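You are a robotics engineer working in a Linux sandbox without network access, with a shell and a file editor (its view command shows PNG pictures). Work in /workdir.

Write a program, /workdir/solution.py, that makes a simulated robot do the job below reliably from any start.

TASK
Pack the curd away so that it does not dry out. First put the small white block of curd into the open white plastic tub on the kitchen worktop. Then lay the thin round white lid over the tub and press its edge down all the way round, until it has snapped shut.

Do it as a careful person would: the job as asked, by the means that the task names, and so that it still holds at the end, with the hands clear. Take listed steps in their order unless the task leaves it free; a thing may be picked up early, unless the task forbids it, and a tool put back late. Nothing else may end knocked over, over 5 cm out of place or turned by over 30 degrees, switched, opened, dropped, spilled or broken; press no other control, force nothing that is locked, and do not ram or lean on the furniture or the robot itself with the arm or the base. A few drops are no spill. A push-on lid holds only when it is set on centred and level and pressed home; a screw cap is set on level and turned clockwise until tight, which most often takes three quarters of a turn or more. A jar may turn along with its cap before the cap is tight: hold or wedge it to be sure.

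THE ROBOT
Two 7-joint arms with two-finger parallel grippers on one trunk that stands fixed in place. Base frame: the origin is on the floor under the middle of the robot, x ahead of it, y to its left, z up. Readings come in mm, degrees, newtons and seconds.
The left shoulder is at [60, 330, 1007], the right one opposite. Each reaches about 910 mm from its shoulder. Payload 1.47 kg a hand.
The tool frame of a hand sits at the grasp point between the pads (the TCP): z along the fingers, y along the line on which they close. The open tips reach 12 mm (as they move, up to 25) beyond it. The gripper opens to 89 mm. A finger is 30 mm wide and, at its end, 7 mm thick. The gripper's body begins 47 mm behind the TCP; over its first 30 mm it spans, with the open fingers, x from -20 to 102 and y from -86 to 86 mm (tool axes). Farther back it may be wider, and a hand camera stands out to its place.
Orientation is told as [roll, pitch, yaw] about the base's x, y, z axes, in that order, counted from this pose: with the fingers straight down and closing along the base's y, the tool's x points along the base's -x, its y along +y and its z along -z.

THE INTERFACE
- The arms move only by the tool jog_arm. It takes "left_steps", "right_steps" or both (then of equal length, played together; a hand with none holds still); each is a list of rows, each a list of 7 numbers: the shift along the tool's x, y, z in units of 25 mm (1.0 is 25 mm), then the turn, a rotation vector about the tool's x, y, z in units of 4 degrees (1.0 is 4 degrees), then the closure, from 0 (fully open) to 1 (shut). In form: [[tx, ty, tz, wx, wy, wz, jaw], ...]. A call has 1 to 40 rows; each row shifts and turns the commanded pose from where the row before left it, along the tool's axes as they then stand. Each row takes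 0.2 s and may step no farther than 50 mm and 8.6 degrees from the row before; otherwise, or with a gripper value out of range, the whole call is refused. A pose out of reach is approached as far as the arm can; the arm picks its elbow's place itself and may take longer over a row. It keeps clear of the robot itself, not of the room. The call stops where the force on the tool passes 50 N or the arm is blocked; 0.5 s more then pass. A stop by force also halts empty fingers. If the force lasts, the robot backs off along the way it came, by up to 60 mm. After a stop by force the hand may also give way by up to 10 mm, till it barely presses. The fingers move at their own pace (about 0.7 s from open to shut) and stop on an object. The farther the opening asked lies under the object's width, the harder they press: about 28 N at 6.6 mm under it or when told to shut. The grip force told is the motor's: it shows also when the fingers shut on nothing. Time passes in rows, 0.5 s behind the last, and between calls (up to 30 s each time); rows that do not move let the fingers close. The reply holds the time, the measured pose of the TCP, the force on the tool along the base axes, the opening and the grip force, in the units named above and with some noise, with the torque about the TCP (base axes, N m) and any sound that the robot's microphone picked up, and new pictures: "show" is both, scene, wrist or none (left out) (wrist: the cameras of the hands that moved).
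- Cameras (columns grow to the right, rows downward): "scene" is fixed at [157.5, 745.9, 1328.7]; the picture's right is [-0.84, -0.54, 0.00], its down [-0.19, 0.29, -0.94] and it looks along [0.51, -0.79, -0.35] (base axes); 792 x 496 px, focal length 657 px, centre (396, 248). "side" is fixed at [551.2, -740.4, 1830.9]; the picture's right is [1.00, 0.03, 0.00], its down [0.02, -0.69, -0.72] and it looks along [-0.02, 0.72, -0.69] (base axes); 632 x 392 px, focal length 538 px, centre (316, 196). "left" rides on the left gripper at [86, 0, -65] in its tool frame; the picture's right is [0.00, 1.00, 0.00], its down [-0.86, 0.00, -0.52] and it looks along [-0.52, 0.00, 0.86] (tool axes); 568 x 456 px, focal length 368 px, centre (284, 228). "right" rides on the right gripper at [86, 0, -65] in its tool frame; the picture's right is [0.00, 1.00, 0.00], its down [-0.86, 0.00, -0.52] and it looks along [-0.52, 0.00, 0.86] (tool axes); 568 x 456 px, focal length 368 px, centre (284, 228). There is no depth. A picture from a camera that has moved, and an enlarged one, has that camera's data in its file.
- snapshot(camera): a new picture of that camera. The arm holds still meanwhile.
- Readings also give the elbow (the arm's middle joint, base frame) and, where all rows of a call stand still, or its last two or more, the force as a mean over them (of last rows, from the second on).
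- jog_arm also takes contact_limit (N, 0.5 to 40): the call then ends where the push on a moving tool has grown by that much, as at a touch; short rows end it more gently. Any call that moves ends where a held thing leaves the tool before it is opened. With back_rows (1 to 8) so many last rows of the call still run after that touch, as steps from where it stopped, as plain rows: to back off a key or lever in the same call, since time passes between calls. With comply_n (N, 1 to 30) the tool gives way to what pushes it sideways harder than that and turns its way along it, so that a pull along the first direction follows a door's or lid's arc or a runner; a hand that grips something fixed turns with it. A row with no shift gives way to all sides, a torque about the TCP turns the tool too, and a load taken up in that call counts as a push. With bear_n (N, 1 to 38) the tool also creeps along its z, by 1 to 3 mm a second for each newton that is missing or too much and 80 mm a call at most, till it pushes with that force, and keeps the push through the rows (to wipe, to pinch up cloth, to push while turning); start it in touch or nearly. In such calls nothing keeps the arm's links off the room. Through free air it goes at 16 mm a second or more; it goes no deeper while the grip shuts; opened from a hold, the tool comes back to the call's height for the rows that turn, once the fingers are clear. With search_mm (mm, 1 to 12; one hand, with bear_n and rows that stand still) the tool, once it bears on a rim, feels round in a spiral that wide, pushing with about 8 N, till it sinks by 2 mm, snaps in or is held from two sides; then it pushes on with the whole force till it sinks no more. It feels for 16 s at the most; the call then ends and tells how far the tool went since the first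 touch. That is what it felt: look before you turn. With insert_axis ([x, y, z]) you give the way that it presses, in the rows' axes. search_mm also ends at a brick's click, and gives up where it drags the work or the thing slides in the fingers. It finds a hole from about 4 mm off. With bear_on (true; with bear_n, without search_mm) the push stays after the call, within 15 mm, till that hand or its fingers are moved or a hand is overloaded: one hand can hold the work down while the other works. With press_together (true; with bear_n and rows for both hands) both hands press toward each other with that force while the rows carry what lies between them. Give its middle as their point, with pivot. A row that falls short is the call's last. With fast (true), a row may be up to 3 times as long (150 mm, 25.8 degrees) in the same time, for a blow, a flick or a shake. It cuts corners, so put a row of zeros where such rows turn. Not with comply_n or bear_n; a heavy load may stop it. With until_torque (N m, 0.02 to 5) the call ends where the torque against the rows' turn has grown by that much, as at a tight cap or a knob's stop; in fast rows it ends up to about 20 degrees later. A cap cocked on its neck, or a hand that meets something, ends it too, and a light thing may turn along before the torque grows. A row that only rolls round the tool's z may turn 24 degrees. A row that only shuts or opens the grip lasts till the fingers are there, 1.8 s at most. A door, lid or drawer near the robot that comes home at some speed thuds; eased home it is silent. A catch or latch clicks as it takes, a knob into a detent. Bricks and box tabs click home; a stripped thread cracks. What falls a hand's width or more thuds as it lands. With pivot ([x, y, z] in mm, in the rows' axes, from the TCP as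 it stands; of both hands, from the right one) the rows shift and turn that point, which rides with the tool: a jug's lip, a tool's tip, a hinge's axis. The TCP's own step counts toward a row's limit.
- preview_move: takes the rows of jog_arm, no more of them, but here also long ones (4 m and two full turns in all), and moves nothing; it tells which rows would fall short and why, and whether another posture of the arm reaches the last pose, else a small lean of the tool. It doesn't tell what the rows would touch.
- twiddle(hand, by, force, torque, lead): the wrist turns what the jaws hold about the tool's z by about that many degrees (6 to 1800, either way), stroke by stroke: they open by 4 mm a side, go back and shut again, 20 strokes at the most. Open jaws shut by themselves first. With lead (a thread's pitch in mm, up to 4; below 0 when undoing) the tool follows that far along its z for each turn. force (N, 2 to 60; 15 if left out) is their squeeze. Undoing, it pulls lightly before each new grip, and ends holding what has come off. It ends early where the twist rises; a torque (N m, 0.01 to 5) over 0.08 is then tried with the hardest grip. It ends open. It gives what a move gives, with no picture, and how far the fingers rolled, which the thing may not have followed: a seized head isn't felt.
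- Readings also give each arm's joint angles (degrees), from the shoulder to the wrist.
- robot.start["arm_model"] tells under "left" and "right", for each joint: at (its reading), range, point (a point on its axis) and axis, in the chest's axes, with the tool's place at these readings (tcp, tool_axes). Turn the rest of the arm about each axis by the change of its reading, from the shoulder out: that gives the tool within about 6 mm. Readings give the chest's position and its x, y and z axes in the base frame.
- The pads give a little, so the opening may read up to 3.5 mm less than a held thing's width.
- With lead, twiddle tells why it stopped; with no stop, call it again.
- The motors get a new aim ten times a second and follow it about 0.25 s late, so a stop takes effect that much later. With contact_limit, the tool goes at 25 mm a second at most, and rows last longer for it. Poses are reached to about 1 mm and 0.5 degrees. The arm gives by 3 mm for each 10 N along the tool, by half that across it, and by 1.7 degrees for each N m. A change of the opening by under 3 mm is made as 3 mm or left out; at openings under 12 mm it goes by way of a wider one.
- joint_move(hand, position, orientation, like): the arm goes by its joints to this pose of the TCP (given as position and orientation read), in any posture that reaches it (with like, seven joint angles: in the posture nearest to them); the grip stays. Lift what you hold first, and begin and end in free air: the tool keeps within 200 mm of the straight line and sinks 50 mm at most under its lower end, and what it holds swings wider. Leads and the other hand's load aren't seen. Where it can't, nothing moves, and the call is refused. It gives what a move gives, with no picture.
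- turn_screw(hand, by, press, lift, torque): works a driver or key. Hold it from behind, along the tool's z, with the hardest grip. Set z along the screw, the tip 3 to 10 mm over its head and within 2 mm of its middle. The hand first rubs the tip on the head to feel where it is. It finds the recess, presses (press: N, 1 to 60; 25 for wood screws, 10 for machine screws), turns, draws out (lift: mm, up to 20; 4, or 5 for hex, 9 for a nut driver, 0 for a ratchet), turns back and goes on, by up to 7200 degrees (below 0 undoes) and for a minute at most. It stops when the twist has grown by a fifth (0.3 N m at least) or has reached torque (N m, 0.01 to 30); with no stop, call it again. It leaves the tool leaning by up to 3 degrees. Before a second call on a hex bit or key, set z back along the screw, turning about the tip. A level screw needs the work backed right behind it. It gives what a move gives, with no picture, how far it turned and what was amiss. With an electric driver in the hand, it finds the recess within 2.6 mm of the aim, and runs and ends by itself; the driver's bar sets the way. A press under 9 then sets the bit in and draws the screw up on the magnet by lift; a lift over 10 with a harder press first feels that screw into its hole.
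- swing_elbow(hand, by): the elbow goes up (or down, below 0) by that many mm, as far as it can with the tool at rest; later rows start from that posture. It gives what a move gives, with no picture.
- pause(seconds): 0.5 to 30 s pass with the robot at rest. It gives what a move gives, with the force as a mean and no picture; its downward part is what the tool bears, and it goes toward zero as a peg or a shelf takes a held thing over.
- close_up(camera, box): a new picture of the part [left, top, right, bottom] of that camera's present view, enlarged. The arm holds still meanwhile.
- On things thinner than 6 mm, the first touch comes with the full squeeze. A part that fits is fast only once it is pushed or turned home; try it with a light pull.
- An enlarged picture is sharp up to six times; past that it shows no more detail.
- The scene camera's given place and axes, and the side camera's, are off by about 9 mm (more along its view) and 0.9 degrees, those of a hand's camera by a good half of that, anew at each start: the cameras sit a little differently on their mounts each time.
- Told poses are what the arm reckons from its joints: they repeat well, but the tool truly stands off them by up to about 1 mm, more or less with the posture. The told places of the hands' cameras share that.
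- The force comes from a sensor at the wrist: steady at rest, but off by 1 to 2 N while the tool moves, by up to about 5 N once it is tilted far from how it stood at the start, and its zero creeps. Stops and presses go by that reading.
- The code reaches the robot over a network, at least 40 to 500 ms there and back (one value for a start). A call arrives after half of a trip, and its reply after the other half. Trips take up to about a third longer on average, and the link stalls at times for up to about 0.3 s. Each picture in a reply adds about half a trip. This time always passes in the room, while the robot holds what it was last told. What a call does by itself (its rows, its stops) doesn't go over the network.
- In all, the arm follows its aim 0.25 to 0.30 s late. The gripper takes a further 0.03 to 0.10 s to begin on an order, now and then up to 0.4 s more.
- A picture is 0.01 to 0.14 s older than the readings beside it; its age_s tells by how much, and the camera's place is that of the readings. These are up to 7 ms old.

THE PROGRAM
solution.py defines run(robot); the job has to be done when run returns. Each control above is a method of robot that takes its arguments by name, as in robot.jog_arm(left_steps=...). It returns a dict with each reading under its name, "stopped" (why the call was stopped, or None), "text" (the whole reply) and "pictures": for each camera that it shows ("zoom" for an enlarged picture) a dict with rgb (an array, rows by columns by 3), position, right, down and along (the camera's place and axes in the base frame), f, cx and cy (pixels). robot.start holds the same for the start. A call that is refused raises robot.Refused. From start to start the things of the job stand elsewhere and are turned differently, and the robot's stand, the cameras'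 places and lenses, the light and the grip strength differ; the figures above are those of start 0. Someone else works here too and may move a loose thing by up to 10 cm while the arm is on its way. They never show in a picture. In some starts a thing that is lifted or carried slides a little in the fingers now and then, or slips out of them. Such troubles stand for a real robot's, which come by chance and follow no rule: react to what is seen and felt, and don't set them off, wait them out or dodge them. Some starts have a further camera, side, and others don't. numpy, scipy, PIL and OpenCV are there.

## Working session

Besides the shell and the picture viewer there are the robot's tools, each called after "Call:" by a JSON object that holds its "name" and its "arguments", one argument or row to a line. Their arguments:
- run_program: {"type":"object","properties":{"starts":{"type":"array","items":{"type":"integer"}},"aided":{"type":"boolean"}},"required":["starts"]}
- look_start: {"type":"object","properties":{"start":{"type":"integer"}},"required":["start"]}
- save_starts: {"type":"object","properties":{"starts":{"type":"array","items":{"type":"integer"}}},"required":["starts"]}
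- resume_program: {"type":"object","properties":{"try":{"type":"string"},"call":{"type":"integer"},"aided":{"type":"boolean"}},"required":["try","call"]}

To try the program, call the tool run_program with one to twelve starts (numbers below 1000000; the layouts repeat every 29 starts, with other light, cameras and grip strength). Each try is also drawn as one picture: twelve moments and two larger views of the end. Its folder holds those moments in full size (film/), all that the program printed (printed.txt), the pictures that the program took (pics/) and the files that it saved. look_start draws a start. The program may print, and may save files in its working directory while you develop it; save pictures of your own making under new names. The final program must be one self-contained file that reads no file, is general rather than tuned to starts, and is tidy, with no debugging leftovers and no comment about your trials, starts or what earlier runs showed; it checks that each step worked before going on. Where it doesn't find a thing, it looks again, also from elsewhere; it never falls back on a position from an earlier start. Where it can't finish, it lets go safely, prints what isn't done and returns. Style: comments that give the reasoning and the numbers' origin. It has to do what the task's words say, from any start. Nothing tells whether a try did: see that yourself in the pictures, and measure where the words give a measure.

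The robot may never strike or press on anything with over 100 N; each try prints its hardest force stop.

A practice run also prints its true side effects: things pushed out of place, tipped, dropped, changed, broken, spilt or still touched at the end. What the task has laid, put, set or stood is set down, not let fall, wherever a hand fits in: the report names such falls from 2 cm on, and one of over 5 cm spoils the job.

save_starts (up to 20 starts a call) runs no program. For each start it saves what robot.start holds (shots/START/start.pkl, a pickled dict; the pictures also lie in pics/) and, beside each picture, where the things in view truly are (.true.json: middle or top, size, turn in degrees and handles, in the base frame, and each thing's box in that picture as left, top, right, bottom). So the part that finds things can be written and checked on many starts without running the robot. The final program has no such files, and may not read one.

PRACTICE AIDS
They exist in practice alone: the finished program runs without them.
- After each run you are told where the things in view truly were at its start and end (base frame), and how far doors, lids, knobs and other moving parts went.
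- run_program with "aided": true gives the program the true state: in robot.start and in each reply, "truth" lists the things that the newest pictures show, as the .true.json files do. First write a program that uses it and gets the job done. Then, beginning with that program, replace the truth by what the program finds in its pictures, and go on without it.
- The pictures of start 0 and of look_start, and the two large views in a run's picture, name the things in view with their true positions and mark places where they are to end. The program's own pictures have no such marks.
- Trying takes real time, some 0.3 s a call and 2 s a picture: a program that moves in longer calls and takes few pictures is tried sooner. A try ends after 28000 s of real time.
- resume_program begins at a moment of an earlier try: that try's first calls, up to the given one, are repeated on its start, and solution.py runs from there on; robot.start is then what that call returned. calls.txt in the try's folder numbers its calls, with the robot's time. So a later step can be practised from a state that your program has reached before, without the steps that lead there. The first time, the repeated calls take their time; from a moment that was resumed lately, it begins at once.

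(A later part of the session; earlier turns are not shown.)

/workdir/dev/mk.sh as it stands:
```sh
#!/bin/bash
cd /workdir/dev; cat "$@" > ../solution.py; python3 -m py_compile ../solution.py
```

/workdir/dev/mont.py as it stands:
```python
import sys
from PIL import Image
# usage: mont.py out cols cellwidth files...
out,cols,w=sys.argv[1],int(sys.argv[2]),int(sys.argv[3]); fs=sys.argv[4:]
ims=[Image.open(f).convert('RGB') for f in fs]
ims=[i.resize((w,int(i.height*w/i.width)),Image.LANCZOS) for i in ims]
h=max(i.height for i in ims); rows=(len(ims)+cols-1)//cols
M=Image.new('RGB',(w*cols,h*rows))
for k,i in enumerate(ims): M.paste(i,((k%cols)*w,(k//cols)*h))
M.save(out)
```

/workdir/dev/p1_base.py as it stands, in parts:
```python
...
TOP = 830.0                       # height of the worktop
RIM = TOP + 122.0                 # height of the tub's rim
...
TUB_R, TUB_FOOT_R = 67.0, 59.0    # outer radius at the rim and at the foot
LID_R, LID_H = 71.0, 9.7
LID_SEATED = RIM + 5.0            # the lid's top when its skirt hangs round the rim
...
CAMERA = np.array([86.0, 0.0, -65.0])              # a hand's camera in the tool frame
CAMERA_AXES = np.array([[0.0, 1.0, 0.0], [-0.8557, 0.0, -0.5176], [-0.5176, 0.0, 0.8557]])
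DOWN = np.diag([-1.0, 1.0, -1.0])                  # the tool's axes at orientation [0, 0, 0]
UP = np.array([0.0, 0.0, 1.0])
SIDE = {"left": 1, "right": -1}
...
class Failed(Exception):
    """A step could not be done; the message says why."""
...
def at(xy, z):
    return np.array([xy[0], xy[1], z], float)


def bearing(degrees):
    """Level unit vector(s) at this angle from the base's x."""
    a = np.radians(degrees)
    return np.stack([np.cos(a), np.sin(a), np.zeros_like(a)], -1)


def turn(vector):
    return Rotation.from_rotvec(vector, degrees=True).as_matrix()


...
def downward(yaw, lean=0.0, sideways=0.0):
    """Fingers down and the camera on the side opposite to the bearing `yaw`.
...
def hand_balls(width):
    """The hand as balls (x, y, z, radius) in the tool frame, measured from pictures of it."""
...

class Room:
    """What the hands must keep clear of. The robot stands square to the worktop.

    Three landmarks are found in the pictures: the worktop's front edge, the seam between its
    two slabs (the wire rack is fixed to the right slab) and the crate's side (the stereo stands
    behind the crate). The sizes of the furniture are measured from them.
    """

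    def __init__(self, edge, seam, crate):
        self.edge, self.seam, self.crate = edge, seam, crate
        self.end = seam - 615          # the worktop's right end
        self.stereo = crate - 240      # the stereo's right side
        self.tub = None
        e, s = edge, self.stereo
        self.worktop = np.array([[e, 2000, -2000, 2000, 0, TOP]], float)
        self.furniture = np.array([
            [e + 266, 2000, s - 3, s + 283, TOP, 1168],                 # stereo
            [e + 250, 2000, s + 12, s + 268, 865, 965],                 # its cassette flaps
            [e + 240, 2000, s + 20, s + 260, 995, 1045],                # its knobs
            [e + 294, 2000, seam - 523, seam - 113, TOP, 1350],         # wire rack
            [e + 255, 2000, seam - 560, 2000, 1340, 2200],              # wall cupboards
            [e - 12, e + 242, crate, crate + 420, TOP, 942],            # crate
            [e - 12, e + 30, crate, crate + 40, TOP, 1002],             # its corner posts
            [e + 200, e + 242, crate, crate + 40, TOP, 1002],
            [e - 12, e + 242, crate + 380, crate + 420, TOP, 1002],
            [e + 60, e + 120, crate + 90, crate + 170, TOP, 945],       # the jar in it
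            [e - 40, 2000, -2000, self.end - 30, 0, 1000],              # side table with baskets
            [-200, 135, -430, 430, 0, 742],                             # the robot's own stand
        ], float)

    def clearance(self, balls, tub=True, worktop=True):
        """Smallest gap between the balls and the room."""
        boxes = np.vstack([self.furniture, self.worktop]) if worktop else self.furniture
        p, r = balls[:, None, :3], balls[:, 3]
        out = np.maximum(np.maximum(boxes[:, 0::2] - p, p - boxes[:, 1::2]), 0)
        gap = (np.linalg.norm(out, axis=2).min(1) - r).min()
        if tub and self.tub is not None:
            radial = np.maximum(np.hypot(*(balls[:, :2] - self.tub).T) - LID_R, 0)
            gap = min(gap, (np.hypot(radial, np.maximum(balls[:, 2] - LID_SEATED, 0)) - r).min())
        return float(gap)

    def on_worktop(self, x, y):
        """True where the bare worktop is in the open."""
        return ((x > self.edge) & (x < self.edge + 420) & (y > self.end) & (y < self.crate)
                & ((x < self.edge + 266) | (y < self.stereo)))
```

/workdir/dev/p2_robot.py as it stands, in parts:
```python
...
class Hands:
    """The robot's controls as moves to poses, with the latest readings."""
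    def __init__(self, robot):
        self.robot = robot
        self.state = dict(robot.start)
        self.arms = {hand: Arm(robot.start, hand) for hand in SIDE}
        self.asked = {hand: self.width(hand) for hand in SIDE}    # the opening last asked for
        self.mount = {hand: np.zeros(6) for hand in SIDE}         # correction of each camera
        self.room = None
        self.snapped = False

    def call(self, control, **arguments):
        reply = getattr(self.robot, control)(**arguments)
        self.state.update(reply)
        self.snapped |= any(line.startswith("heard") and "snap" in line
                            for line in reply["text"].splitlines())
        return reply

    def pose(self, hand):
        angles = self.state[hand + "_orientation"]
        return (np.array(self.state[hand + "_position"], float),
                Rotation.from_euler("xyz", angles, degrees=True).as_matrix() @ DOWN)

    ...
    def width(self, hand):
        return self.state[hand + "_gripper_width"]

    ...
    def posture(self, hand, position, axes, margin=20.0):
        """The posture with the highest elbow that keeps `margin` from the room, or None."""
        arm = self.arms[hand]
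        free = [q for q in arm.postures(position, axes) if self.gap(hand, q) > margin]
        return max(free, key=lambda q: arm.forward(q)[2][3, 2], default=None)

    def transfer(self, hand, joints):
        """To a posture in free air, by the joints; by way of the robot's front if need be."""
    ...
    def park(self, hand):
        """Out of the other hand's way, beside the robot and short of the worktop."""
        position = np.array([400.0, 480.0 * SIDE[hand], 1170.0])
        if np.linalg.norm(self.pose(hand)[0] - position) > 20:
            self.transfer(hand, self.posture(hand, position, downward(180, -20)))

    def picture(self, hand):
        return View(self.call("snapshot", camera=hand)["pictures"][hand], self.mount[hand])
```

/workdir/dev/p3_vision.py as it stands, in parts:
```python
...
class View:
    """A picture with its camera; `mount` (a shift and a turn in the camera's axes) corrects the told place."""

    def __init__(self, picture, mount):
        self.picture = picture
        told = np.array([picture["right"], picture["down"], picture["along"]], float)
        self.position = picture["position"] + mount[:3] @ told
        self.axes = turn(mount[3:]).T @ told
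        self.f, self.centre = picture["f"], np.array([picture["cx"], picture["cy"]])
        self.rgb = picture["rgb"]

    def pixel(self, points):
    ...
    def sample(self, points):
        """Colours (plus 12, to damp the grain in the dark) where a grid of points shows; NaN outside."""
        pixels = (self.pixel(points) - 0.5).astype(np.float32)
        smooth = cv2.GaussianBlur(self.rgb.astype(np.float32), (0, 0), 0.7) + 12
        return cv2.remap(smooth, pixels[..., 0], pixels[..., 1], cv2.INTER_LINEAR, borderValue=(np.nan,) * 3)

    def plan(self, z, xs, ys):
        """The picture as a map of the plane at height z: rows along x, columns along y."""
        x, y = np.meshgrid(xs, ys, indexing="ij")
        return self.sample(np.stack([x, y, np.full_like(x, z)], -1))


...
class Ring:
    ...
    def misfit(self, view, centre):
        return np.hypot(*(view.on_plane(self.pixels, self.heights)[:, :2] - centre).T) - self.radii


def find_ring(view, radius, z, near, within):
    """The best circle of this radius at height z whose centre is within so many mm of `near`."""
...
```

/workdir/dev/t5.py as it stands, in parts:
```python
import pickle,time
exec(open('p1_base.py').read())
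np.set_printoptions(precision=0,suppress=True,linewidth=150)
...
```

View /workdir/start0/pics/000_scene.png

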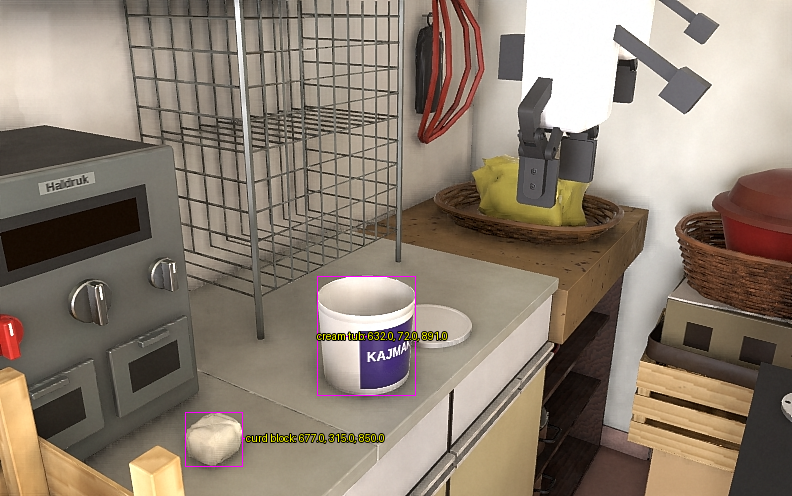

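View /workdir/start0/pics/000_left.png

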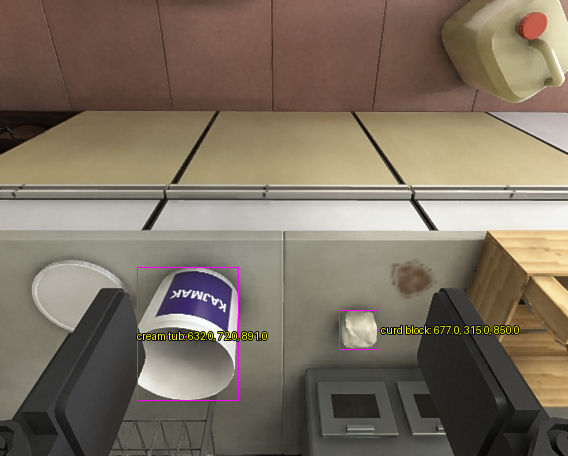

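```bash
cd /workdir/dev; python3 - <<'E'
import re
s=open('p1_base.py').read()
a=s.index('class Room:')
s=s[:a]+'''class Room:
    """What the hands must keep clear of. The robot stands square to the worktop.

    Two landmarks are found in the pictures: the worktop's front edge and the side of the
    wooden crate, behind which the stereo stands. The furniture is measured from them.
    """

    def __init__(self, edge, crate):
        self.edge, self.crate = edge, crate
        self.stereo = crate - 240      # the stereo's right side
        self.tub = None
        e, s, far = edge, self.stereo, 2000
        self.worktop = np.array([[e, far, -far, far, 0, TOP]], float)
        self.furniture = np.array([
            [e + 266, far, s - 3, far, TOP, 1168],                      # stereo
            [e + 250, far, s + 12, far, 865, 965],                      # its cassette flaps
            [e + 240, far, s + 20, far, 995, 1045],                     # its knobs
            [e + 294, far, -far, far, TOP, 1350],                       # wire rack
            [e + 255, far, -far, far, 1340, far],                       # wall cupboards
            [e - 12, e + 242, crate, far, TOP, 945],                    # crate
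            [e - 12, e + 30, crate, crate + 40, TOP, 1002],             # its corner posts
            [e + 200, e + 242, crate, crate + 40, TOP, 1002],
            [e - 12, e + 242, crate + 380, crate + 420, TOP, 1002],
            [e - 40, far, -far, -445, 0, 1000],                         # side table with baskets
            [-200, 135, -430, 430, 0, 742],                             # the robot's own stand
        ], float)

    def clearance(self, balls, tub=True, worktop=True):
        """Smallest gap between the balls and the room."""
        boxes = np.vstack([self.furniture, self.worktop]) if worktop else self.furniture
        p, r = balls[:, None, :3], balls[:, 3]
        out = np.maximum(np.maximum(boxes[:, 0::2] - p, p - boxes[:, 1::2]), 0)
        gap = (np.linalg.norm(out, axis=2).min(1) - r).min()
        if tub and self.tub is not None:
            radial = np.maximum(np.hypot(*(balls[:, :2] - self.tub).T) - LID_R, 0)
            gap = min(gap, (np.hypot(radial, np.maximum(balls[:, 2] - LID_SEATED, 0)) - r).min())
        return float(gap)


'''
open('p1_base.py','w').write(s)
s=open('p2_robot.py').read()
s=s.replace("        self.room = None\n","        self.room = Room(edge=500.0, crate=200.0)                 # on the safe side, until seen\n")
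s=s.replace('''        return View(self.call("snapshot", camera=hand)["pictures"][hand], self.mount[hand])
''','''        return View(self.call("snapshot", camera=hand)["pictures"][hand], self.mount[hand], self.width(hand))

    def viewpoint(self, hand, point, height, swing=0.0, slant=0.0):
        """A posture from which the camera looks down on `point`, or None.

        It stands `height` above it and leans back toward the shoulder by `slant` or as much
        more as the room and the reach demand. `swing` turns the hand about the line of sight.
        """
        reach = point - self.arms[hand].points[1]
        heading = np.degrees(np.arctan2(reach[1], reach[0]))
        for more in (0, 8, 16, 24, 32, 40):
            for toward in (heading, 0.0):
                tip = turn(-(slant + more) * bearing(toward + 90))
                axes = tip @ downward(180 + toward + swing, -CAMERA_TILT)
                joints = self.posture(hand, point + height * tip @ UP - axes @ CAMERA, axes)
                if joints is not None:
                    return joints
        return None

    def look(self, hand, point, height, swing=0.0, slant=0.0):
        joints = self.viewpoint(hand, point, height, swing, slant)
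        if joints is None:
            raise Failed(f"the {hand} camera cannot be brought over {np.round(point[:2])}")
        self.transfer(hand, joints)
        return self.picture(hand)
''')
open('p2_robot.py','w').write(s)
s=open('p1_base.py').read()
s=s.replace("CAMERA_AXES = np.array([[0.0, 1.0, 0.0], [-0.8557, 0.0, -0.5176], [-0.5176, 0.0, 0.8557]])\n","CAMERA_TILT = 31.2                                 # it looks this far from the tool's z, toward the fingers\n")
open('p1_base.py','w').write(s)
s=open('p3_vision.py').read()
s=s.replace('''    def __init__(self, picture, mount):
        self.picture = picture
''','''    def __init__(self, picture, mount, width):
        self.picture, self.width = picture, width
''')
s=s.replace('''        self.rgb = picture["rgb"]
''','''        self._colours = None

    def colours(self):
        """The picture, smoothed, plus 12 to damp the grain in the dark; NaN where the fingers are."""
        if self._colours is None:
            image = cv2.GaussianBlur(self.picture["rgb"].astype(np.float32), (0, 0), 0.7) + 12
            fingers = np.zeros(image.shape[:2], np.uint8)
            balls = hand_balls(self.width)
            sight = turn([0, -CAMERA_TILT, 0]) @ turn([0, 0, 90])
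            for (x, y, z), r in zip((balls[:, :3] - CAMERA) @ sight, balls[:, 3]):
                if z > 40:    # 6 mm are added for the error of the mount
                    u, v = self.centre + self.f * np.array([x, y]) / z
                    cv2.circle(fingers, (int(u), int(v)), int(self.f * (r + 6) / z), 1, -1)
            image[fingers > 0] = np.nan
            self._colours = image
        return self._colours
''')
s=s.replace('''        """Colours (plus 12, to damp the grain in the dark) where a grid of points shows; NaN outside."""
''','''        """The colours where a grid of points shows; NaN where it does not."""
''')
s=s.replace('''        smooth = cv2.GaussianBlur(self.rgb.astype(np.float32), (0, 0), 0.7) + 12
        return cv2.remap(smooth, pixels[..., 0], pixels[..., 1], cv2.INTER_LINEAR, borderValue=(np.nan,) * 3)
''','''        return cv2.remap(self.colours(), pixels[..., 0], pixels[..., 1], cv2.INTER_LINEAR,
                         borderValue=(np.nan,) * 3)
''')
open('p3_vision.py','w').write(s)
E
cat > dbg.py <<'E'
# ---- development logging (not part of the final program)
import pickle, json, sys, time as _time
LOG = open('log.txt', 'w')
TRUTH = {}
def log(*a):
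    print(*a, file=LOG, flush=True)
def _f(v): return ','.join('%.1f' % x for x in v)
_call = Hands.call
_N = [0]
def _logged(self, control, **a):
    _N[0] += 1
    try:
        r = _call(self, control, **a)
    except self.robot.Refused as e:
        log(_N[0], control, 'REFUSED', str(e)[:300]); _N[0] -= 1; raise
    for t in r.get('truth', []): TRUTH[t['name']] = t
    hs = [h for h in SIDE if a.get('hand') == h or a.get('camera') == h or h + '_steps' in a]
    who = '>'.join(reversed([f for f in [sys._getframe(k).f_code.co_name for k in (1, 2, 3)] if f not in ('jog',)]))
    tr = ' | '.join('%s %s t%s y%s' % (t['name'][-3:], _f(t['centre']), t['tilt'], t['yaw']) for t in r.get('truth', []) if t['name'] in ('curd block', 'cream tub', 'cream tub cap'))
    for h in hs:
        log(_N[0], who, h[0], 't%.0f' % r['time'], 'p', _f(r[h + '_position']), 'o', _f(r[h + '_orientation']), 'F', _f(r[h + '_contact_force']), 'w', r[h + '_gripper_width'], 'ff', r[h + '_finger_force'], 'STOP' if r['stopped'] else '', '|', tr)
        if control == 'joint_move':
            log('     q', _f(r[h + '_joint angles']), 'dq %.1f' % np.abs(np.array(r[h + '_joint angles']) - a['like']).max())
    ex = [l for l in r['text'].split('\n') if not l.startswith(('left_', 'right_', 'time', 'chest', 'truth')) and 'joints allow' not in l and 'as much as was asked' not in l and l.strip()]
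    if ex and control != 'snapshot': log('   >>', [e[:200] for e in ex])
    if control == 'snapshot':
        h = a['camera']
        pickle.dump(dict(picture=r['pictures'][h], hand=h, width=self.width(h) if h in SIDE else 0, mount=self.mount.get(h), truth=dict(TRUTH), who=who, pose=self.pose(h) if h in SIDE else None), open('v%03d.pkl' % _N[0], 'wb'))
    return r
Hands.call = _logged
E
cat > e10.py <<'E'
def run(robot):
    b = Hands(robot)
    for t in robot.start['truth']: TRUTH[t['name']] = t
    for hand in ("right", "left"):
        b.transfer(hand, b.posture(hand, np.array([590.0, 190.0 * SIDE[hand], 1130.0]), downward(180, -CAMERA_TILT)))
    for hand in SIDE: b.picture(hand)
    tub, lid, curd = (np.array(TRUTH[n]['centre']) for n in ('cream tub', 'cream tub cap', 'curd block'))
    b.room = Room(lid[0] - 110, max(260, curd[1] + 80)); b.room.tub = tub[:2]
    b.park("left")
    for swing, slant, h in ((0, 0, 300), (-50, 10, 260), (50, 10, 260), (0, 25, 240)):
        b.look("right", at(lid, TOP), h, swing, slant)
    b.park("right")
    for swing, slant, h in ((0, 0, 260), (-50, 10, 220), (50, 10, 220), (0, 25, 220)):
        b.look("left", at(tub, RIM), h, swing, slant)
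    b.look("left", curd, 250)
E
./mk.sh p1_base.py p2_robot.py p3_vision.py dbg.py e10.py; echo ok
```

```text
ok
```

Call:
{"name": "run_program", "arguments": {
  "starts": [5,10],
  "aided": true
}}

```text
start 5: the program crashed; ended at 8 s after 3 calls; force stops 0; side effects: none; picture: runs/012_start5/film.png
truly, at the start (base frame, mm): curd block middle [820.0, 85.0, 850.0], turned -23.0 degrees; cream tub middle [575.0, 26.0, 891.0], turned 180.0 degrees
truly, at the end (base frame, mm): curd block middle [820.0, 85.0, 850.0], turned -23.0 degrees; cheese tub top [575.0, 26.0, 834.0], turned 180.0 degrees; cream tub middle [575.0, 26.0, 891.0], turned 180.0 degrees; stereo tuning knob middle [777.0, 189.0, 1020.0], turned to 0.0 degrees (shut 0.0, open 270.0); stereo volume knob middle [778.0, 284.0, 1020.0], turned to 0.0 degrees (shut 0.0, open 240.0); stereo power knob middle [777.0, 379.0, 1020.0], turned to 0.0 degrees (shut 0.0, open 70.0); far cassette flap middle [781.0, 219.0, 911.0], turned to -0.0 degrees (shut 0.0, open 38.0); cream tub cap middle [630.0, -200.0, 835.0], turned 180.0 degrees; near cassette flap middle [781.0, 349.0, 911.0], turned to -0.0 degrees (shut 0.0, open 38.0); stereo middle [919.0, 284.0, 998.0], turned -90.0 degrees; honey jar lid middle [610.0, 504.0, 936.0], turned -120.0 degrees; honey jar middle [610.0, 504.0, 883.0], turned -120.0 degrees; middle kitchen drawer middle [708.0, 110.0, 725.0], slid to 0.0 (shut 0.0, open 343.0); far kitchen drawer middle [707.0, -310.0, 725.0], slid to 0.0 (shut 0.0, open 343.0)
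truly, parts that move: stereo tuning knob turns from 0 (shut) to 270 (open) degrees: 0 at the start, 0 to 0 on the way, 0 at the end; far kitchen drawer slides from 0 (shut) to 343 (open) mm: 0 at the start, 0 to 0 on the way, 0 at the end; stereo volume knob turns from 0 (shut) to 240 (open) degrees: 0 at the start, 0 to 0 on the way, 0 at the end; stereo power knob turns from 0 (shut) to 70 (open) degrees: 0 at the start, 0 to 0 on the way, 0 at the end; far cassette flap turns from 0 (shut) to 38 (open) degrees: -0 at the start, -0 to -0 on the way, -0 at the end; near cassette flap turns from 0 (shut) to 38 (open) degrees: -0 at the start, -0 to -0 on the way, -0 at the end; middle kitchen drawer slides from 0 (shut) to 343 (open) mm: 0 at the start, 0 to 0 on the way, 0 at the end
Traceback (most recent call last):
  File "solution.py", line 533, in run
    for hand in SIDE: b.picture(hand)
                      ~~~~~~~~~^^^^^^
  File "solution.py", line 360, in picture
    return View(self.call("snapshot", camera=hand)["pictures"][hand], self.mount[hand], self.width(hand))
                ~~~~~~~~~^^^^^^^^^^^^^^^^^^^^^^^^^
  File "solution.py", line 518, in _logged
    log(_N[0], who, h[0], 't%.0f' % r['time'], 'p', _f(r[h + '_position']), 'o', _f(r[h + '_orientation']), 'F', _f(r[h + '_contact_force']), 'w', r[h + '_gripper_width'], 'ff', r[h + '_finger_force'], 'STOP' if r['stopped'] else '', '|', tr)
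                                    ~^^^^^^^^
KeyError: 'time'

start 10: the program crashed; ended at 8 s after 3 calls; force stops 0; side effects: none; picture: runs/012_start10/film.png
truly, at the start (base frame, mm): curd block middle [734.0, 174.0, 850.0], turned -174.0 degrees; cream tub middle [747.0, -57.0, 891.0], turned 102.0 degrees; honey jar lid middle [660.0, 391.0, 936.0], turned -120.0 degrees; cream tub cap middle [680.0, -300.0, 835.0], turned 180.0 degrees; low crate middle [685.0, 481.0, 915.0], turned -90.0 degrees
truly, at the end (base frame, mm): curd block middle [734.0, 174.0, 850.0], turned -174.0 degrees; cheese tub top [747.0, -57.0, 834.0], turned 102.0 degrees; cream tub middle [747.0, -57.0, 891.0], turned 102.0 degrees; stereo volume knob middle [827.0, 171.0, 1020.0], turned to 0.0 degrees (shut 0.0, open 240.0); stereo power knob middle [827.0, 266.0, 1020.0], turned to 0.0 degrees (shut 0.0, open 70.0); stereo tuning knob middle [827.0, 76.0, 1020.0], turned to 0.0 degrees (shut 0.0, open 270.0); honey jar lid middle [660.0, 391.0, 936.0], turned -120.0 degrees; cream tub cap middle [680.0, -300.0, 835.0], turned 180.0 degrees; honey jar middle [660.0, 391.0, 883.0], turned -120.0 degrees; near cassette flap middle [831.0, 236.0, 911.0], turned to -0.0 degrees (shut 0.0, open 38.0); far cassette flap middle [831.0, 106.0, 911.0], turned to -0.0 degrees (shut 0.0, open 38.0); glue bottle middle [930.0, 221.0, 1215.0], turned 180.0 degrees; low crate middle [685.0, 481.0, 915.0], turned -90.0 degrees; stereo middle [969.0, 171.0, 998.0], turned -90.0 degrees
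truly, parts that move: stereo tuning knob turns from 0 (shut) to 270 (open) degrees: 0 at the start, 0 to 0 on the way, 0 at the end; far cassette flap turns from 0 (shut) to 38 (open) degrees: -0 at the start, -0 to -0 on the way, -0 at the end; stereo volume knob turns from 0 (shut) to 240 (open) degrees: 0 at the start, 0 to 0 on the way, 0 at the end; stereo power knob turns from 0 (shut) to 70 (open) degrees: 0 at the start, 0 to 0 on the way, 0 at the end; near cassette flap turns from 0 (shut) to 38 (open) degrees: -0 at the start, -0 to -0 on the way, -0 at the end
Traceback (most recent call last):
  File "solution.py", line 533, in run
    for hand in SIDE: b.picture(hand)
                      ~~~~~~~~~^^^^^^
  File "solution.py", line 360, in picture
    return View(self.call("snapshot", camera=hand)["pictures"][hand], self.mount[hand], self.width(hand))
                ~~~~~~~~~^^^^^^^^^^^^^^^^^^^^^^^^^
  File "solution.py", line 518, in _logged
    log(_N[0], who, h[0], 't%.0f' % r['time'], 'p', _f(r[h + '_position']), 'o', _f(r[h + '_orientation']), 'F', _f(r[h + '_contact_force']), 'w', r[h + '_gripper_width'], 'ff', r[h + '_finger_force'], 'STOP' if r['stopped'] else '', '|', tr)
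                                    ~^^^^^^^^
KeyError: 'time'
```

```bash
cd /workdir/dev; python3 - <<'E'
s=open('dbg.py').read()
s=s.replace("    for h in hs:\n","    r0, r = r, {**self.state, 'stopped': None, **r}\n    for h in hs:\n").replace("    return r\nHands","    return r0\nHands")
open('dbg.py','w').write(s)
E
./mk.sh p1_base.py p2_robot.py p3_vision.py dbg.py e10.py; cat > lg.sh <<'E'
#!/bin/bash
# lg.sh RUNGLOB [grep pattern] [width]
cd /workdir/runs/; d=$(ls -d $1 | tail -1); grep -E "${2:-.}" $d/log.txt | cut -c1-${3:-220}
E
chmod +x lg.sh
```

```text
(no output)
```

Call:
{"name": "run_program", "arguments": {
  "starts": [5,10],
  "aided": true
}}

```text
start 5: the program crashed; ended at 39 s after 23 calls; force stops 0; side effects: none; picture: runs/013_start5/film.png
truly, at the start (base frame, mm): curd block middle [820.0, 85.0, 850.0], turned -23.0 degrees; cream tub middle [575.0, 26.0, 891.0], turned 180.0 degrees
truly, at the end (base frame, mm): curd block middle [820.0, 85.0, 850.0], turned -23.0 degrees; cheese tub top [575.0, 26.0, 834.0], turned 180.0 degrees; cream tub middle [575.0, 26.0, 891.0], turned 180.0 degrees; stereo tuning knob middle [777.0, 189.0, 1020.0], turned to 0.0 degrees (shut 0.0, open 270.0); far cassette flap middle [781.0, 219.0, 911.0], turned to -0.0 degrees (shut 0.0, open 38.0); stereo volume knob middle [778.0, 284.0, 1020.0], turned to 0.0 degrees (shut 0.0, open 240.0); cream tub cap middle [630.0, -200.0, 835.0], turned 180.0 degrees; middle kitchen drawer middle [708.0, 110.0, 725.0], slid to 0.0 (shut 0.0, open 343.0); stereo power knob middle [777.0, 379.0, 1020.0], turned to 0.0 degrees (shut 0.0, open 70.0); near cassette flap middle [781.0, 349.0, 911.0], turned to -0.0 degrees (shut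 0.0, open 38.0)
truly, parts that move: stereo tuning knob turns from 0 (shut) to 270 (open) degrees: 0 at the start, 0 to 0 on the way, 0 at the end; far kitchen drawer slides from 0 (shut) to 343 (open) mm: 0 at the start, 0 to 0 on the way, 0 at the end; stereo volume knob turns from 0 (shut) to 240 (open) degrees: 0 at the start, 0 to 0 on the way, 0 at the end; stereo power knob turns from 0 (shut) to 70 (open) degrees: 0 at the start, 0 to 0 on the way, 0 at the end; far cassette flap turns from 0 (shut) to 38 (open) degrees: -0 at the start, -0 to -0 on the way, -0 at the end; near cassette flap turns from 0 (shut) to 38 (open) degrees: -0 at the start, -0 to -0 on the way, -0 at the end; middle kitchen drawer slides from 0 (shut) to 343 (open) mm: 0 at the start, 0 to 0 on the way, 0 at the end
Traceback (most recent call last):
  File "solution.py", line 543, in run
    b.look("left", curd, 250)
    ~~~~~~^^^^^^^^^^^^^^^^^^^
  File "solution.py", line 382, in look
    raise Failed(f"the {hand} camera cannot be brought over {np.round(point[:2])}")
<run_path>.Failed: the left camera cannot be brought over [820.  85.]

start 10: the program ran to its end; ended at 40 s after 26 calls; force stops 0; side effects: none; picture: runs/013_start10/film.png
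truly, at the start (base frame, mm): curd block middle [734.0, 174.0, 850.0], turned -174.0 degrees; cream tub middle [747.0, -57.0, 891.0], turned 102.0 degrees; honey jar lid middle [660.0, 391.0, 936.0], turned -120.0 degrees; cream tub cap middle [680.0, -300.0, 835.0], turned 180.0 degrees; low crate middle [685.0, 481.0, 915.0], turned -90.0 degrees
truly, at the end (base frame, mm): curd block middle [734.0, 174.0, 850.0], turned -174.0 degrees; cream tub middle [747.0, -57.0, 891.0], turned 102.0 degrees; stereo volume knob middle [827.0, 171.0, 1020.0], turned to 0.0 degrees (shut 0.0, open 240.0); stereo power knob middle [827.0, 266.0, 1020.0], turned to 0.0 degrees (shut 0.0, open 70.0); near cassette flap middle [831.0, 236.0, 911.0], turned to -0.0 degrees (shut 0.0, open 38.0); stereo tuning knob middle [827.0, 76.0, 1020.0], turned to 0.0 degrees (shut 0.0, open 270.0); far cassette flap middle [831.0, 106.0, 911.0], turned to -0.0 degrees (shut 0.0, open 38.0); honey jar lid middle [660.0, 391.0, 936.0], turned -120.0 degrees; honey jar middle [660.0, 391.0, 883.0], turned -120.0 degrees; stereo middle [969.0, 171.0, 998.0], turned -90.0 degrees; glue bottle middle [930.0, 221.0, 1215.0], turned 180.0 degrees; low crate middle [685.0, 481.0, 915.0], turned -90.0 degrees; middle kitchen drawer middle [757.0, 10.0, 725.0], slid to 0.0 (shut 0.0, open 343.0); near kitchen drawer middle [758.0, 430.0, 725.0], slid to 0.0 (shut 0.0, open 343.0)
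truly, parts that move: stereo tuning knob turns from 0 (shut) to 270 (open) degrees: 0 at the start, 0 to 0 on the way, 0 at the end; far cassette flap turns from 0 (shut) to 38 (open) degrees: -0 at the start, -0 to -0 on the way, -0 at the end; stereo volume knob turns from 0 (shut) to 240 (open) degrees: 0 at the start, 0 to 0 on the way, 0 at the end; stereo power knob turns from 0 (shut) to 70 (open) degrees: 0 at the start, 0 to 0 on the way, 0 at the end; near cassette flap turns from 0 (shut) to 38 (open) degrees: -0 at the start, -0 to -0 on the way, -0 at the end; far kitchen drawer slides from 0 (shut) to 343 (open) mm: 0 at the start, 0 to 0 on the way, 0 at the end; middle kitchen drawer slides from 0 (shut) to 343 (open) mm: 0 at the start, 0 to 0 on the way, 0 at the end; near kitchen drawer slides from 0 (shut) to 343 (open) mm: 0 at the start, 0 to 0 on the way, 0 at the end
```

```bash
cd /workdir/dev; ./lg.sh 013_start10 'q |>>|REF' 150; cd ../runs; ls 013_start10 013_start10/pics | head -60; python3 ../dev/mont.py /tmp/m.png 4 480 $(ls 013_start10/pics/*.png | grep -v 000_)
```

```text
1 <module>>run>transfer r t4 p 590.1,-189.9,1130.0 o 0.0,31.3,179.8 F -0.3,0.1,0.2 w 88.7 ff 0.1  | ock 734.0,174.0,850.0 t0 y-174.0 | tub 747.0,-57.0
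     q 20.0,-8.5,-2.0,111.2,-12.9,48.0,24.3 dq 2.2
2 <module>>run>transfer l t7 p 589.3,189.6,1130.0 o -0.1,31.2,179.7 F -0.1,0.2,0.2 w 88.7 ff 0.0  | ock 734.0,174.0,850.0 t0 y-174.0 | tub 747.0,-57.0
     q 17.8,-8.6,0.0,111.2,-12.2,48.0,23.3 dq 0.3
3 <module>>run>picture l t7 p 589.3,189.6,1130.0 o -0.1,31.2,179.7 F -0.1,0.2,0.2 w 88.7 ff 0.0  | ock 734.0,174.0,850.0 t0 y-174.0 | tub 747.0,-57.0,
4 <module>>run>picture r t7 p 590.2,-190.1,1129.9 o 0.0,31.3,179.8 F -0.3,0.3,0.0 w 88.7 ff 0.0  | ock 734.0,174.0,850.0 t0 y-174.0 | tub 747.0,-57.0,
     q -29.3,-32.8,-0.4,119.5,9.9,75.7,-30.4 dq 1.4
     q 14.2,-0.2,-11.5,119.1,0.7,30.2,-0.7 dq 11.5
     q 21.9,4.3,-8.6,119.2,-46.6,39.9,95.3 dq 3.1
     q -2.5,4.6,-5.6,118.8,48.1,40.9,-96.2 dq 11.1
     q 1.8,-38.7,1.6,152.0,0.9,10.3,0.1 dq 0.9
     q 2.4,3.5,0.6,153.0,0.4,-32.7,-0.3 dq 0.8
     q 1.4,-38.7,2.1,152.1,1.7,10.3,-0.4 dq 0.4
     q -28.9,-32.6,-0.6,119.3,9.7,75.9,-30.3 dq 1.0
     q 29.0,35.2,1.0,56.4,-1.0,57.3,0.7 dq 1.0
     q 15.1,37.0,7.9,61.7,27.5,57.8,-71.3 dq 1.8
     q 42.8,36.8,-6.3,62.1,-29.0,57.7,71.9 dq 0.3
     q 28.6,17.5,0.7,111.0,-0.8,-4.6,0.5 dq 0.8
     q 12.6,14.5,0.5,105.9,-0.2,28.4,-0.1 dq 0.5
013_start10:
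calls.txt
film
film.png
log.txt
pics
printed.txt
solution.py
v003.pkl
v004.pkl
v007.pkl
v009.pkl
v011.pkl
v014.pkl
v018.pkl
v020.pkl
v022.pkl
v024.pkl
v026.pkl

013_start10/pics:
000_left.json
000_left.png
000_right.json
000_right.png
000_scene.json
000_scene.png
000_side.json
000_side.png
004_left.json
004_left.png
005_right.json
005_right.png
008_right.json
008_right.png
011_right.json
011_right.png
013_right.json
013_right.png
017_right.json
017_right.png
022_left.json
022_left.png
024_left.json
024_left.png
027_left.json
027_left.png
029_left.json
029_left.png
031_left.json
031_left.png
```

View /tmp/m.png

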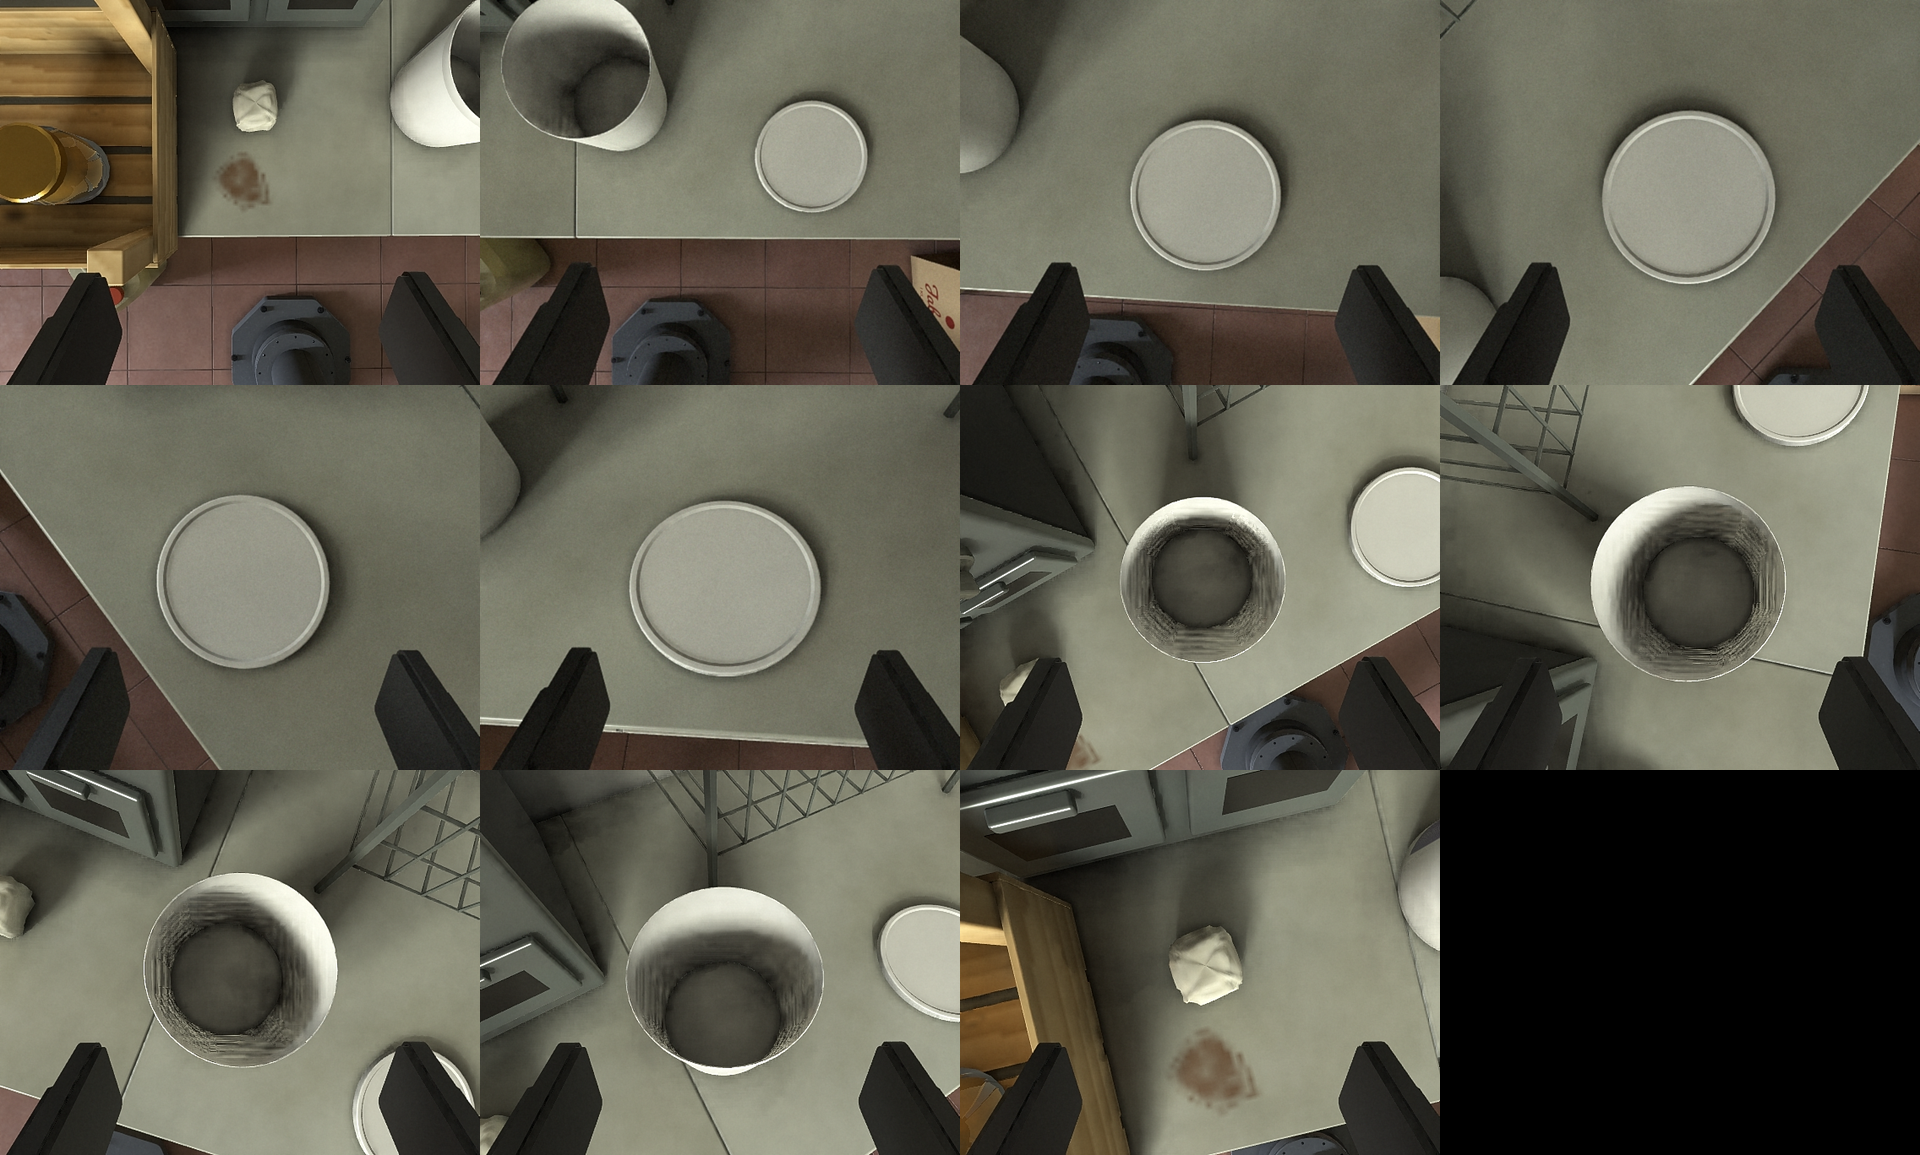

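```bash
cd /workdir/dev; cat > p4_find.py <<'E'
def fit_mount(rings):
    """The camera's mount that makes several views of one circle agree, and the worst view's misfit."""
    def misfits(guess):
        return [ring.misfit(View(ring.view.picture, guess[:6], ring.view.width), guess[6:]) for ring in rings]

    def residuals(guess):
        # A view is good to about 0.5 mm, however many points it has; the mount is told to 5 mm and 0.5 degrees.
        views = [np.arcsinh(m / 1.5) * 1.5 / (0.5 * np.sqrt(len(m) / 2)) for m in misfits(guess)]
        return np.concatenate(views + [guess[:3] / 5.0, guess[3:6] / 0.5])

    best = least_squares(residuals, np.r_[np.zeros(6), rings[0].centre]).x
    return best[:6], max(np.median(np.abs(m)) for m in misfits(best))


def tint(colours):
    """Red against green and blue against green, on a log scale: the same in light and shade."""
    logs = np.log(colours)
    return logs[..., [0, 2]] - logs[..., [1]]


def find_edge(view, near, within, ys):
    """The x of the worktop's front edge, where its grey gives way to the floor, or None."""
    xs = np.arange(near - within, near + within + 20, 0.5)
    colours = view.plan(TOP, xs, ys)
    if np.isfinite(colours[-30:, :, 0]).mean() < 0.2:
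        return None
    grey = np.nanmedian(tint(colours[-30:]), axis=(0, 1))
    seen = np.isfinite(colours[..., 0])
    like = np.linalg.norm(np.nan_to_num(tint(colours)) - grey, axis=-1) < 0.11
    votes = ((like & seen).sum(1) - 0.5 * seen.sum(1)) / len(ys)
    # The edge is the cut that leaves the most grey behind it and the least before it.
    cut = np.cumsum(votes).argmin()
    if not 8 < cut < len(xs) - 30 or votes[cut - 8:cut].mean() > -0.1:
        return None
    return float(xs[cut])


def find_crate(view, edge):
    """The y of the crate's side, the first orange wood left of the worktop's middle, or of the view's end."""
    ys = np.arange(100.0, 700.0, 2.0)
    colours = view.plan(TOP, np.arange(edge + 50, edge + 200, 2.0), ys)
    shades = tint(colours)
    grey = np.nanmedian(shades[:, ys < 220], axis=(0, 1))
    wood = (shades - grey) @ [1, -1] > 0.4
    blocked = wood.mean(0) + np.isnan(colours[..., 0]).mean(0) > 0.7
    return float(ys[blocked.argmax()] if blocked.any() else ys[-1])


E
cat > tl.py <<'E'
import pickle,glob,sys,time
src=''.join(open('/workdir/dev/'+f).read() for f in ('p1_base.py','p2_robot.py','p3_vision.py','p4_find.py'))
exec(src)
def load(d): return [pickle.load(open(f,'rb')) for f in sorted(glob.glob('/workdir/runs/%s/v*.pkl'%d))]
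E
cat > t7.py <<'E'
exec(open('/workdir/dev/tl.py').read())
np.set_printoptions(precision=2,suppress=True)
for d in sys.argv[1:]:
    V=load(d); T=V[0]['truth']; mounts={}
    for hand,name,r,z,vs in (('right','cream tub cap',LID_R,TOP+LID_H,V[2:6]),('left','cream tub',TUB_R,RIM,V[6:10])):
        c=np.array(V[-1]['truth'][name]['centre'][:2]); m=np.zeros(6)
        for it in range(2):
            t=time.time()
            rings=[find_ring(View(v['picture'],m,v['width']),r,z,c,30) for v in vs]
            print(d,hand,[(*np.round(g.centre-c,1).tolist(),round(g.share,2)) for g in rings])
            m,w=fit_mount(rings); print('   ',m,round(w,2),round(time.time()-t,2))
        mounts[hand]=m
    for v in V[:2]:
        for m in (np.zeros(6),mounts[v['hand']]):
            vw=View(v['picture'],m,v['width']); y=vw.position[1]
            e=find_edge(vw,545,120,np.arange(y-200,y+200,4.))
            print(v['hand'],e,find_crate(vw,e) if v['hand']=='left' else '')
E
python3 t7.py 013_start5 013_start10
```

```text
013_start5 right [(3.6, 3.8, 0.69), (7.0, 3.9, 0.71), (0.3, 1.7, 0.71), (3.4, 4.3, 0.72)]
    [ 3.83  0.24 -0.56  0.09  0.13 -0.04] 0.85 0.12
013_start5 right [(4.7, -0.1, 0.72), (4.4, 1.2, 0.7), (4.3, -0.1, 0.69), (4.5, -0.3, 0.7)]
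    [ 3.43 -0.37 -0.64  0.09  0.23  0.  ] 0.94 0.11
013_start5 left [(-4.6, -0.0, 0.59), (-3.3, 2.5, 0.61), (-3.0, -2.1, 0.55), (-4.4, -1.8, 0.95)]
    [-1.65 -1.49  4.39  0.22 -0.11 -0.01] 0.15 0.09
013_start5 left [(-1.2, -0.8, 0.99), (-1.1, -0.9, 0.99), (-1.0, -0.9, 0.99), (-1.1, -0.8, 0.99)]
    [-1.71 -1.56  4.43  0.2  -0.1  -0.01] 0.14 0.09
left 519.5 440.0
left 524.0 440.0
right 521.0 
right 522.0 
013_start10 right [(-2.0, -6.1, 1.0), (-5.4, -3.0, 1.0), (2.4, -4.8, 1.0), (-2.3, -5.3, 1.0)]
    [-3.26 -1.04 -1.35  0.08 -0.36 -0.03] 0.2 0.09
013_start10 right [(-0.8, -0.8, 1.0), (-0.8, -0.7, 1.0), (-0.8, -0.6, 1.0), (-0.8, -0.3, 1.0)]
    [-3.21 -1.04 -1.41  0.08 -0.37 -0.03] 0.23 0.08
013_start10 left [(-4.8, 1.4, 0.52), (-2.5, 0.7, 0.58), (1.0, -4.7, 0.57), (-2.2, -2.2, 0.49)]
    [-3.21  0.    6.1   0.45  0.02  0.04] 0.58 0.09
013_start10 left [(-0.6, 0.7, 0.99), (-1.7, 0.6, 1.0), (-1.2, 0.6, 0.99), (-1.2, 0.8, 0.99)]
    [-3.4  -1.93  7.56 -0.07  0.04  0.01] 0.27 0.09
left 571.5 294.0
left 574.0 296.0
right 571.0 
right 572.0 
```

```bash
cd /workdir/runs; python3 ../dev/mont.py /tmp/m.png 3 568 $(ls 013_start5/pics/*.png | grep -v 000_ | sed -n '1p;2p;3p;4p;7p;10p')
```

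```text
(no output)
```

View /tmp/m.png

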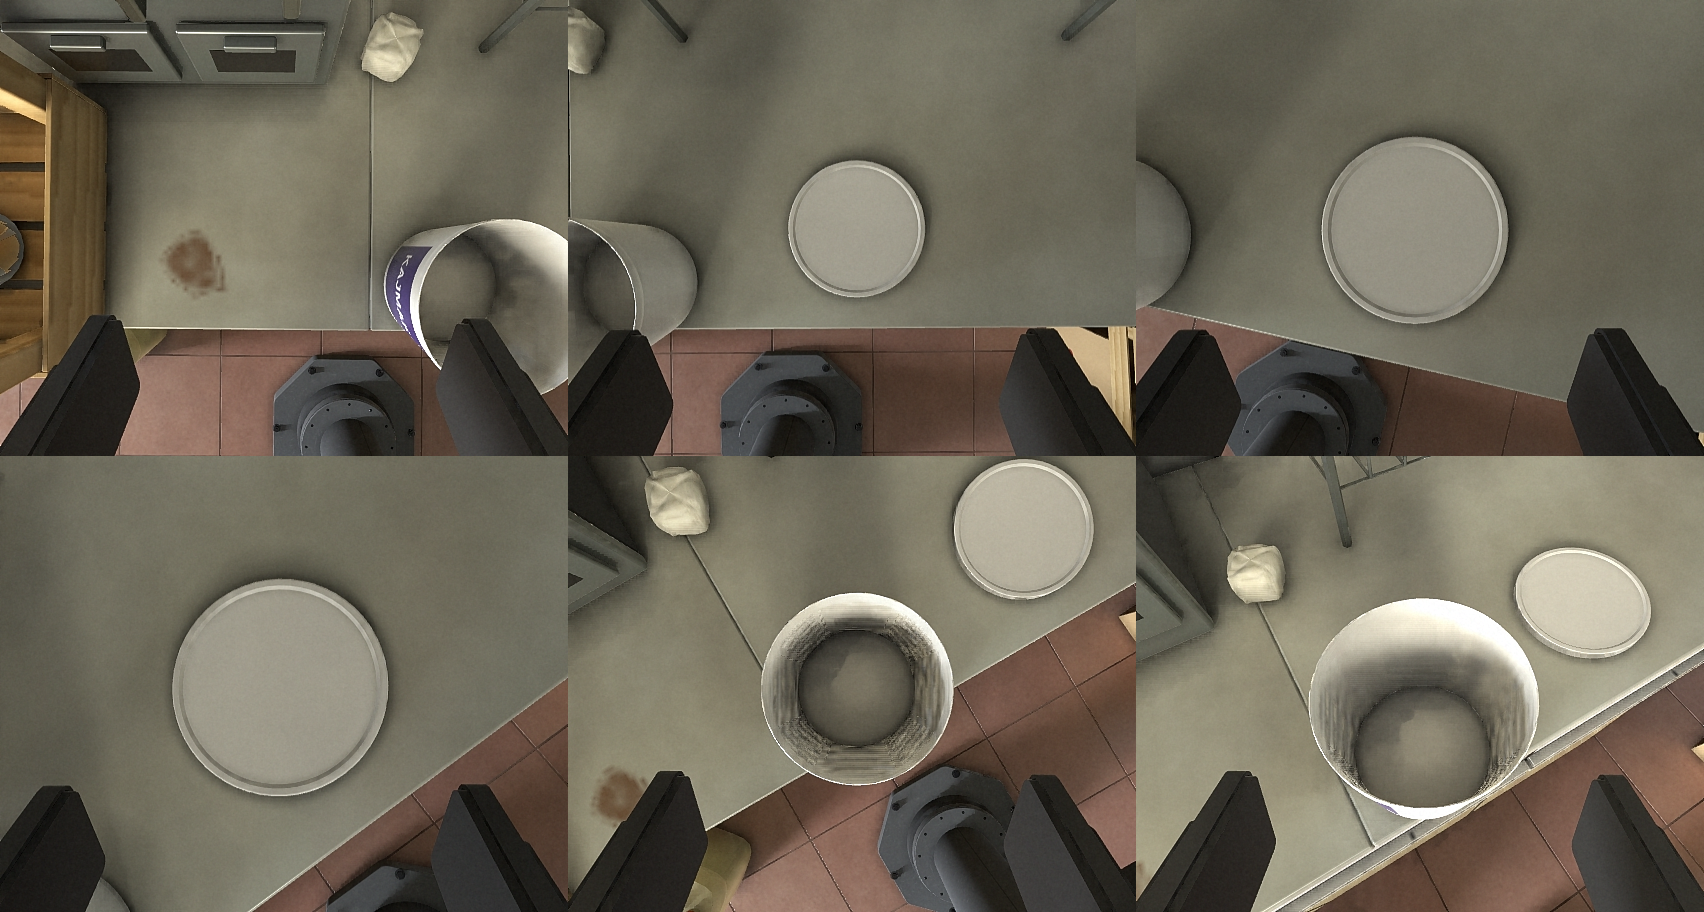

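```bash
cd /workdir/dev; cat > t8.py <<'E'
exec(open('/workdir/dev/tl.py').read())
np.set_printoptions(precision=2,suppress=True,linewidth=200)
import json
S=set()
for f in glob.glob('/workdir/shots/*/pics/*.true.json'):
    for t in json.load(open(f))['things']:
        if t['name'] in('curd block','cream tub','cream tub cap'): S.add((t['name'],tuple(t['size'])))
print(S)
V=load('013_start5'); v=V[0]; vw=View(v['picture'],np.zeros(6),v['width'])
ys=np.arange(340,470,10.); c=vw.plan(TOP,np.arange(570,720,2.),ys)
print(np.isnan(c[...,0]).mean(0)); print(np.nanmedian(c,0).T); print(np.nanmedian(tint(c)@[1,-1],0))
from PIL import Image
Image.fromarray(np.nan_to_num(vw.colours()).clip(0,255).astype('uint8')).save('/tmp/a.png')
E
python3 t8.py
```

```text
{('cream tub', (134.0, 134.0, 122.0)), ('cream tub cap', (142.0, 142.0, 10.0)), ('curd block', (55.0, 52.0, 40.0))}
[0. 0. 0. 0. 0. 0. 0. 0. 0. 0. 0. 0. 0.]
[[127.48 110.14  97.01  76.78  54.61  92.75 100.98 103.22 101.34 105.73 103.56 121.98 110.26]
 [122.65 105.93  91.94  73.    49.74  78.7   84.97  87.12  83.82  89.39  84.16  91.24  84.92]
 [103.89  89.02  77.19  61.8   40.77  54.4   58.48  59.13  55.91  61.42  54.48  53.45  50.53]]
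[0.2  0.2  0.21 0.22 0.3  0.54 0.56 0.56 0.59 0.55 0.63 0.82 0.81]
```

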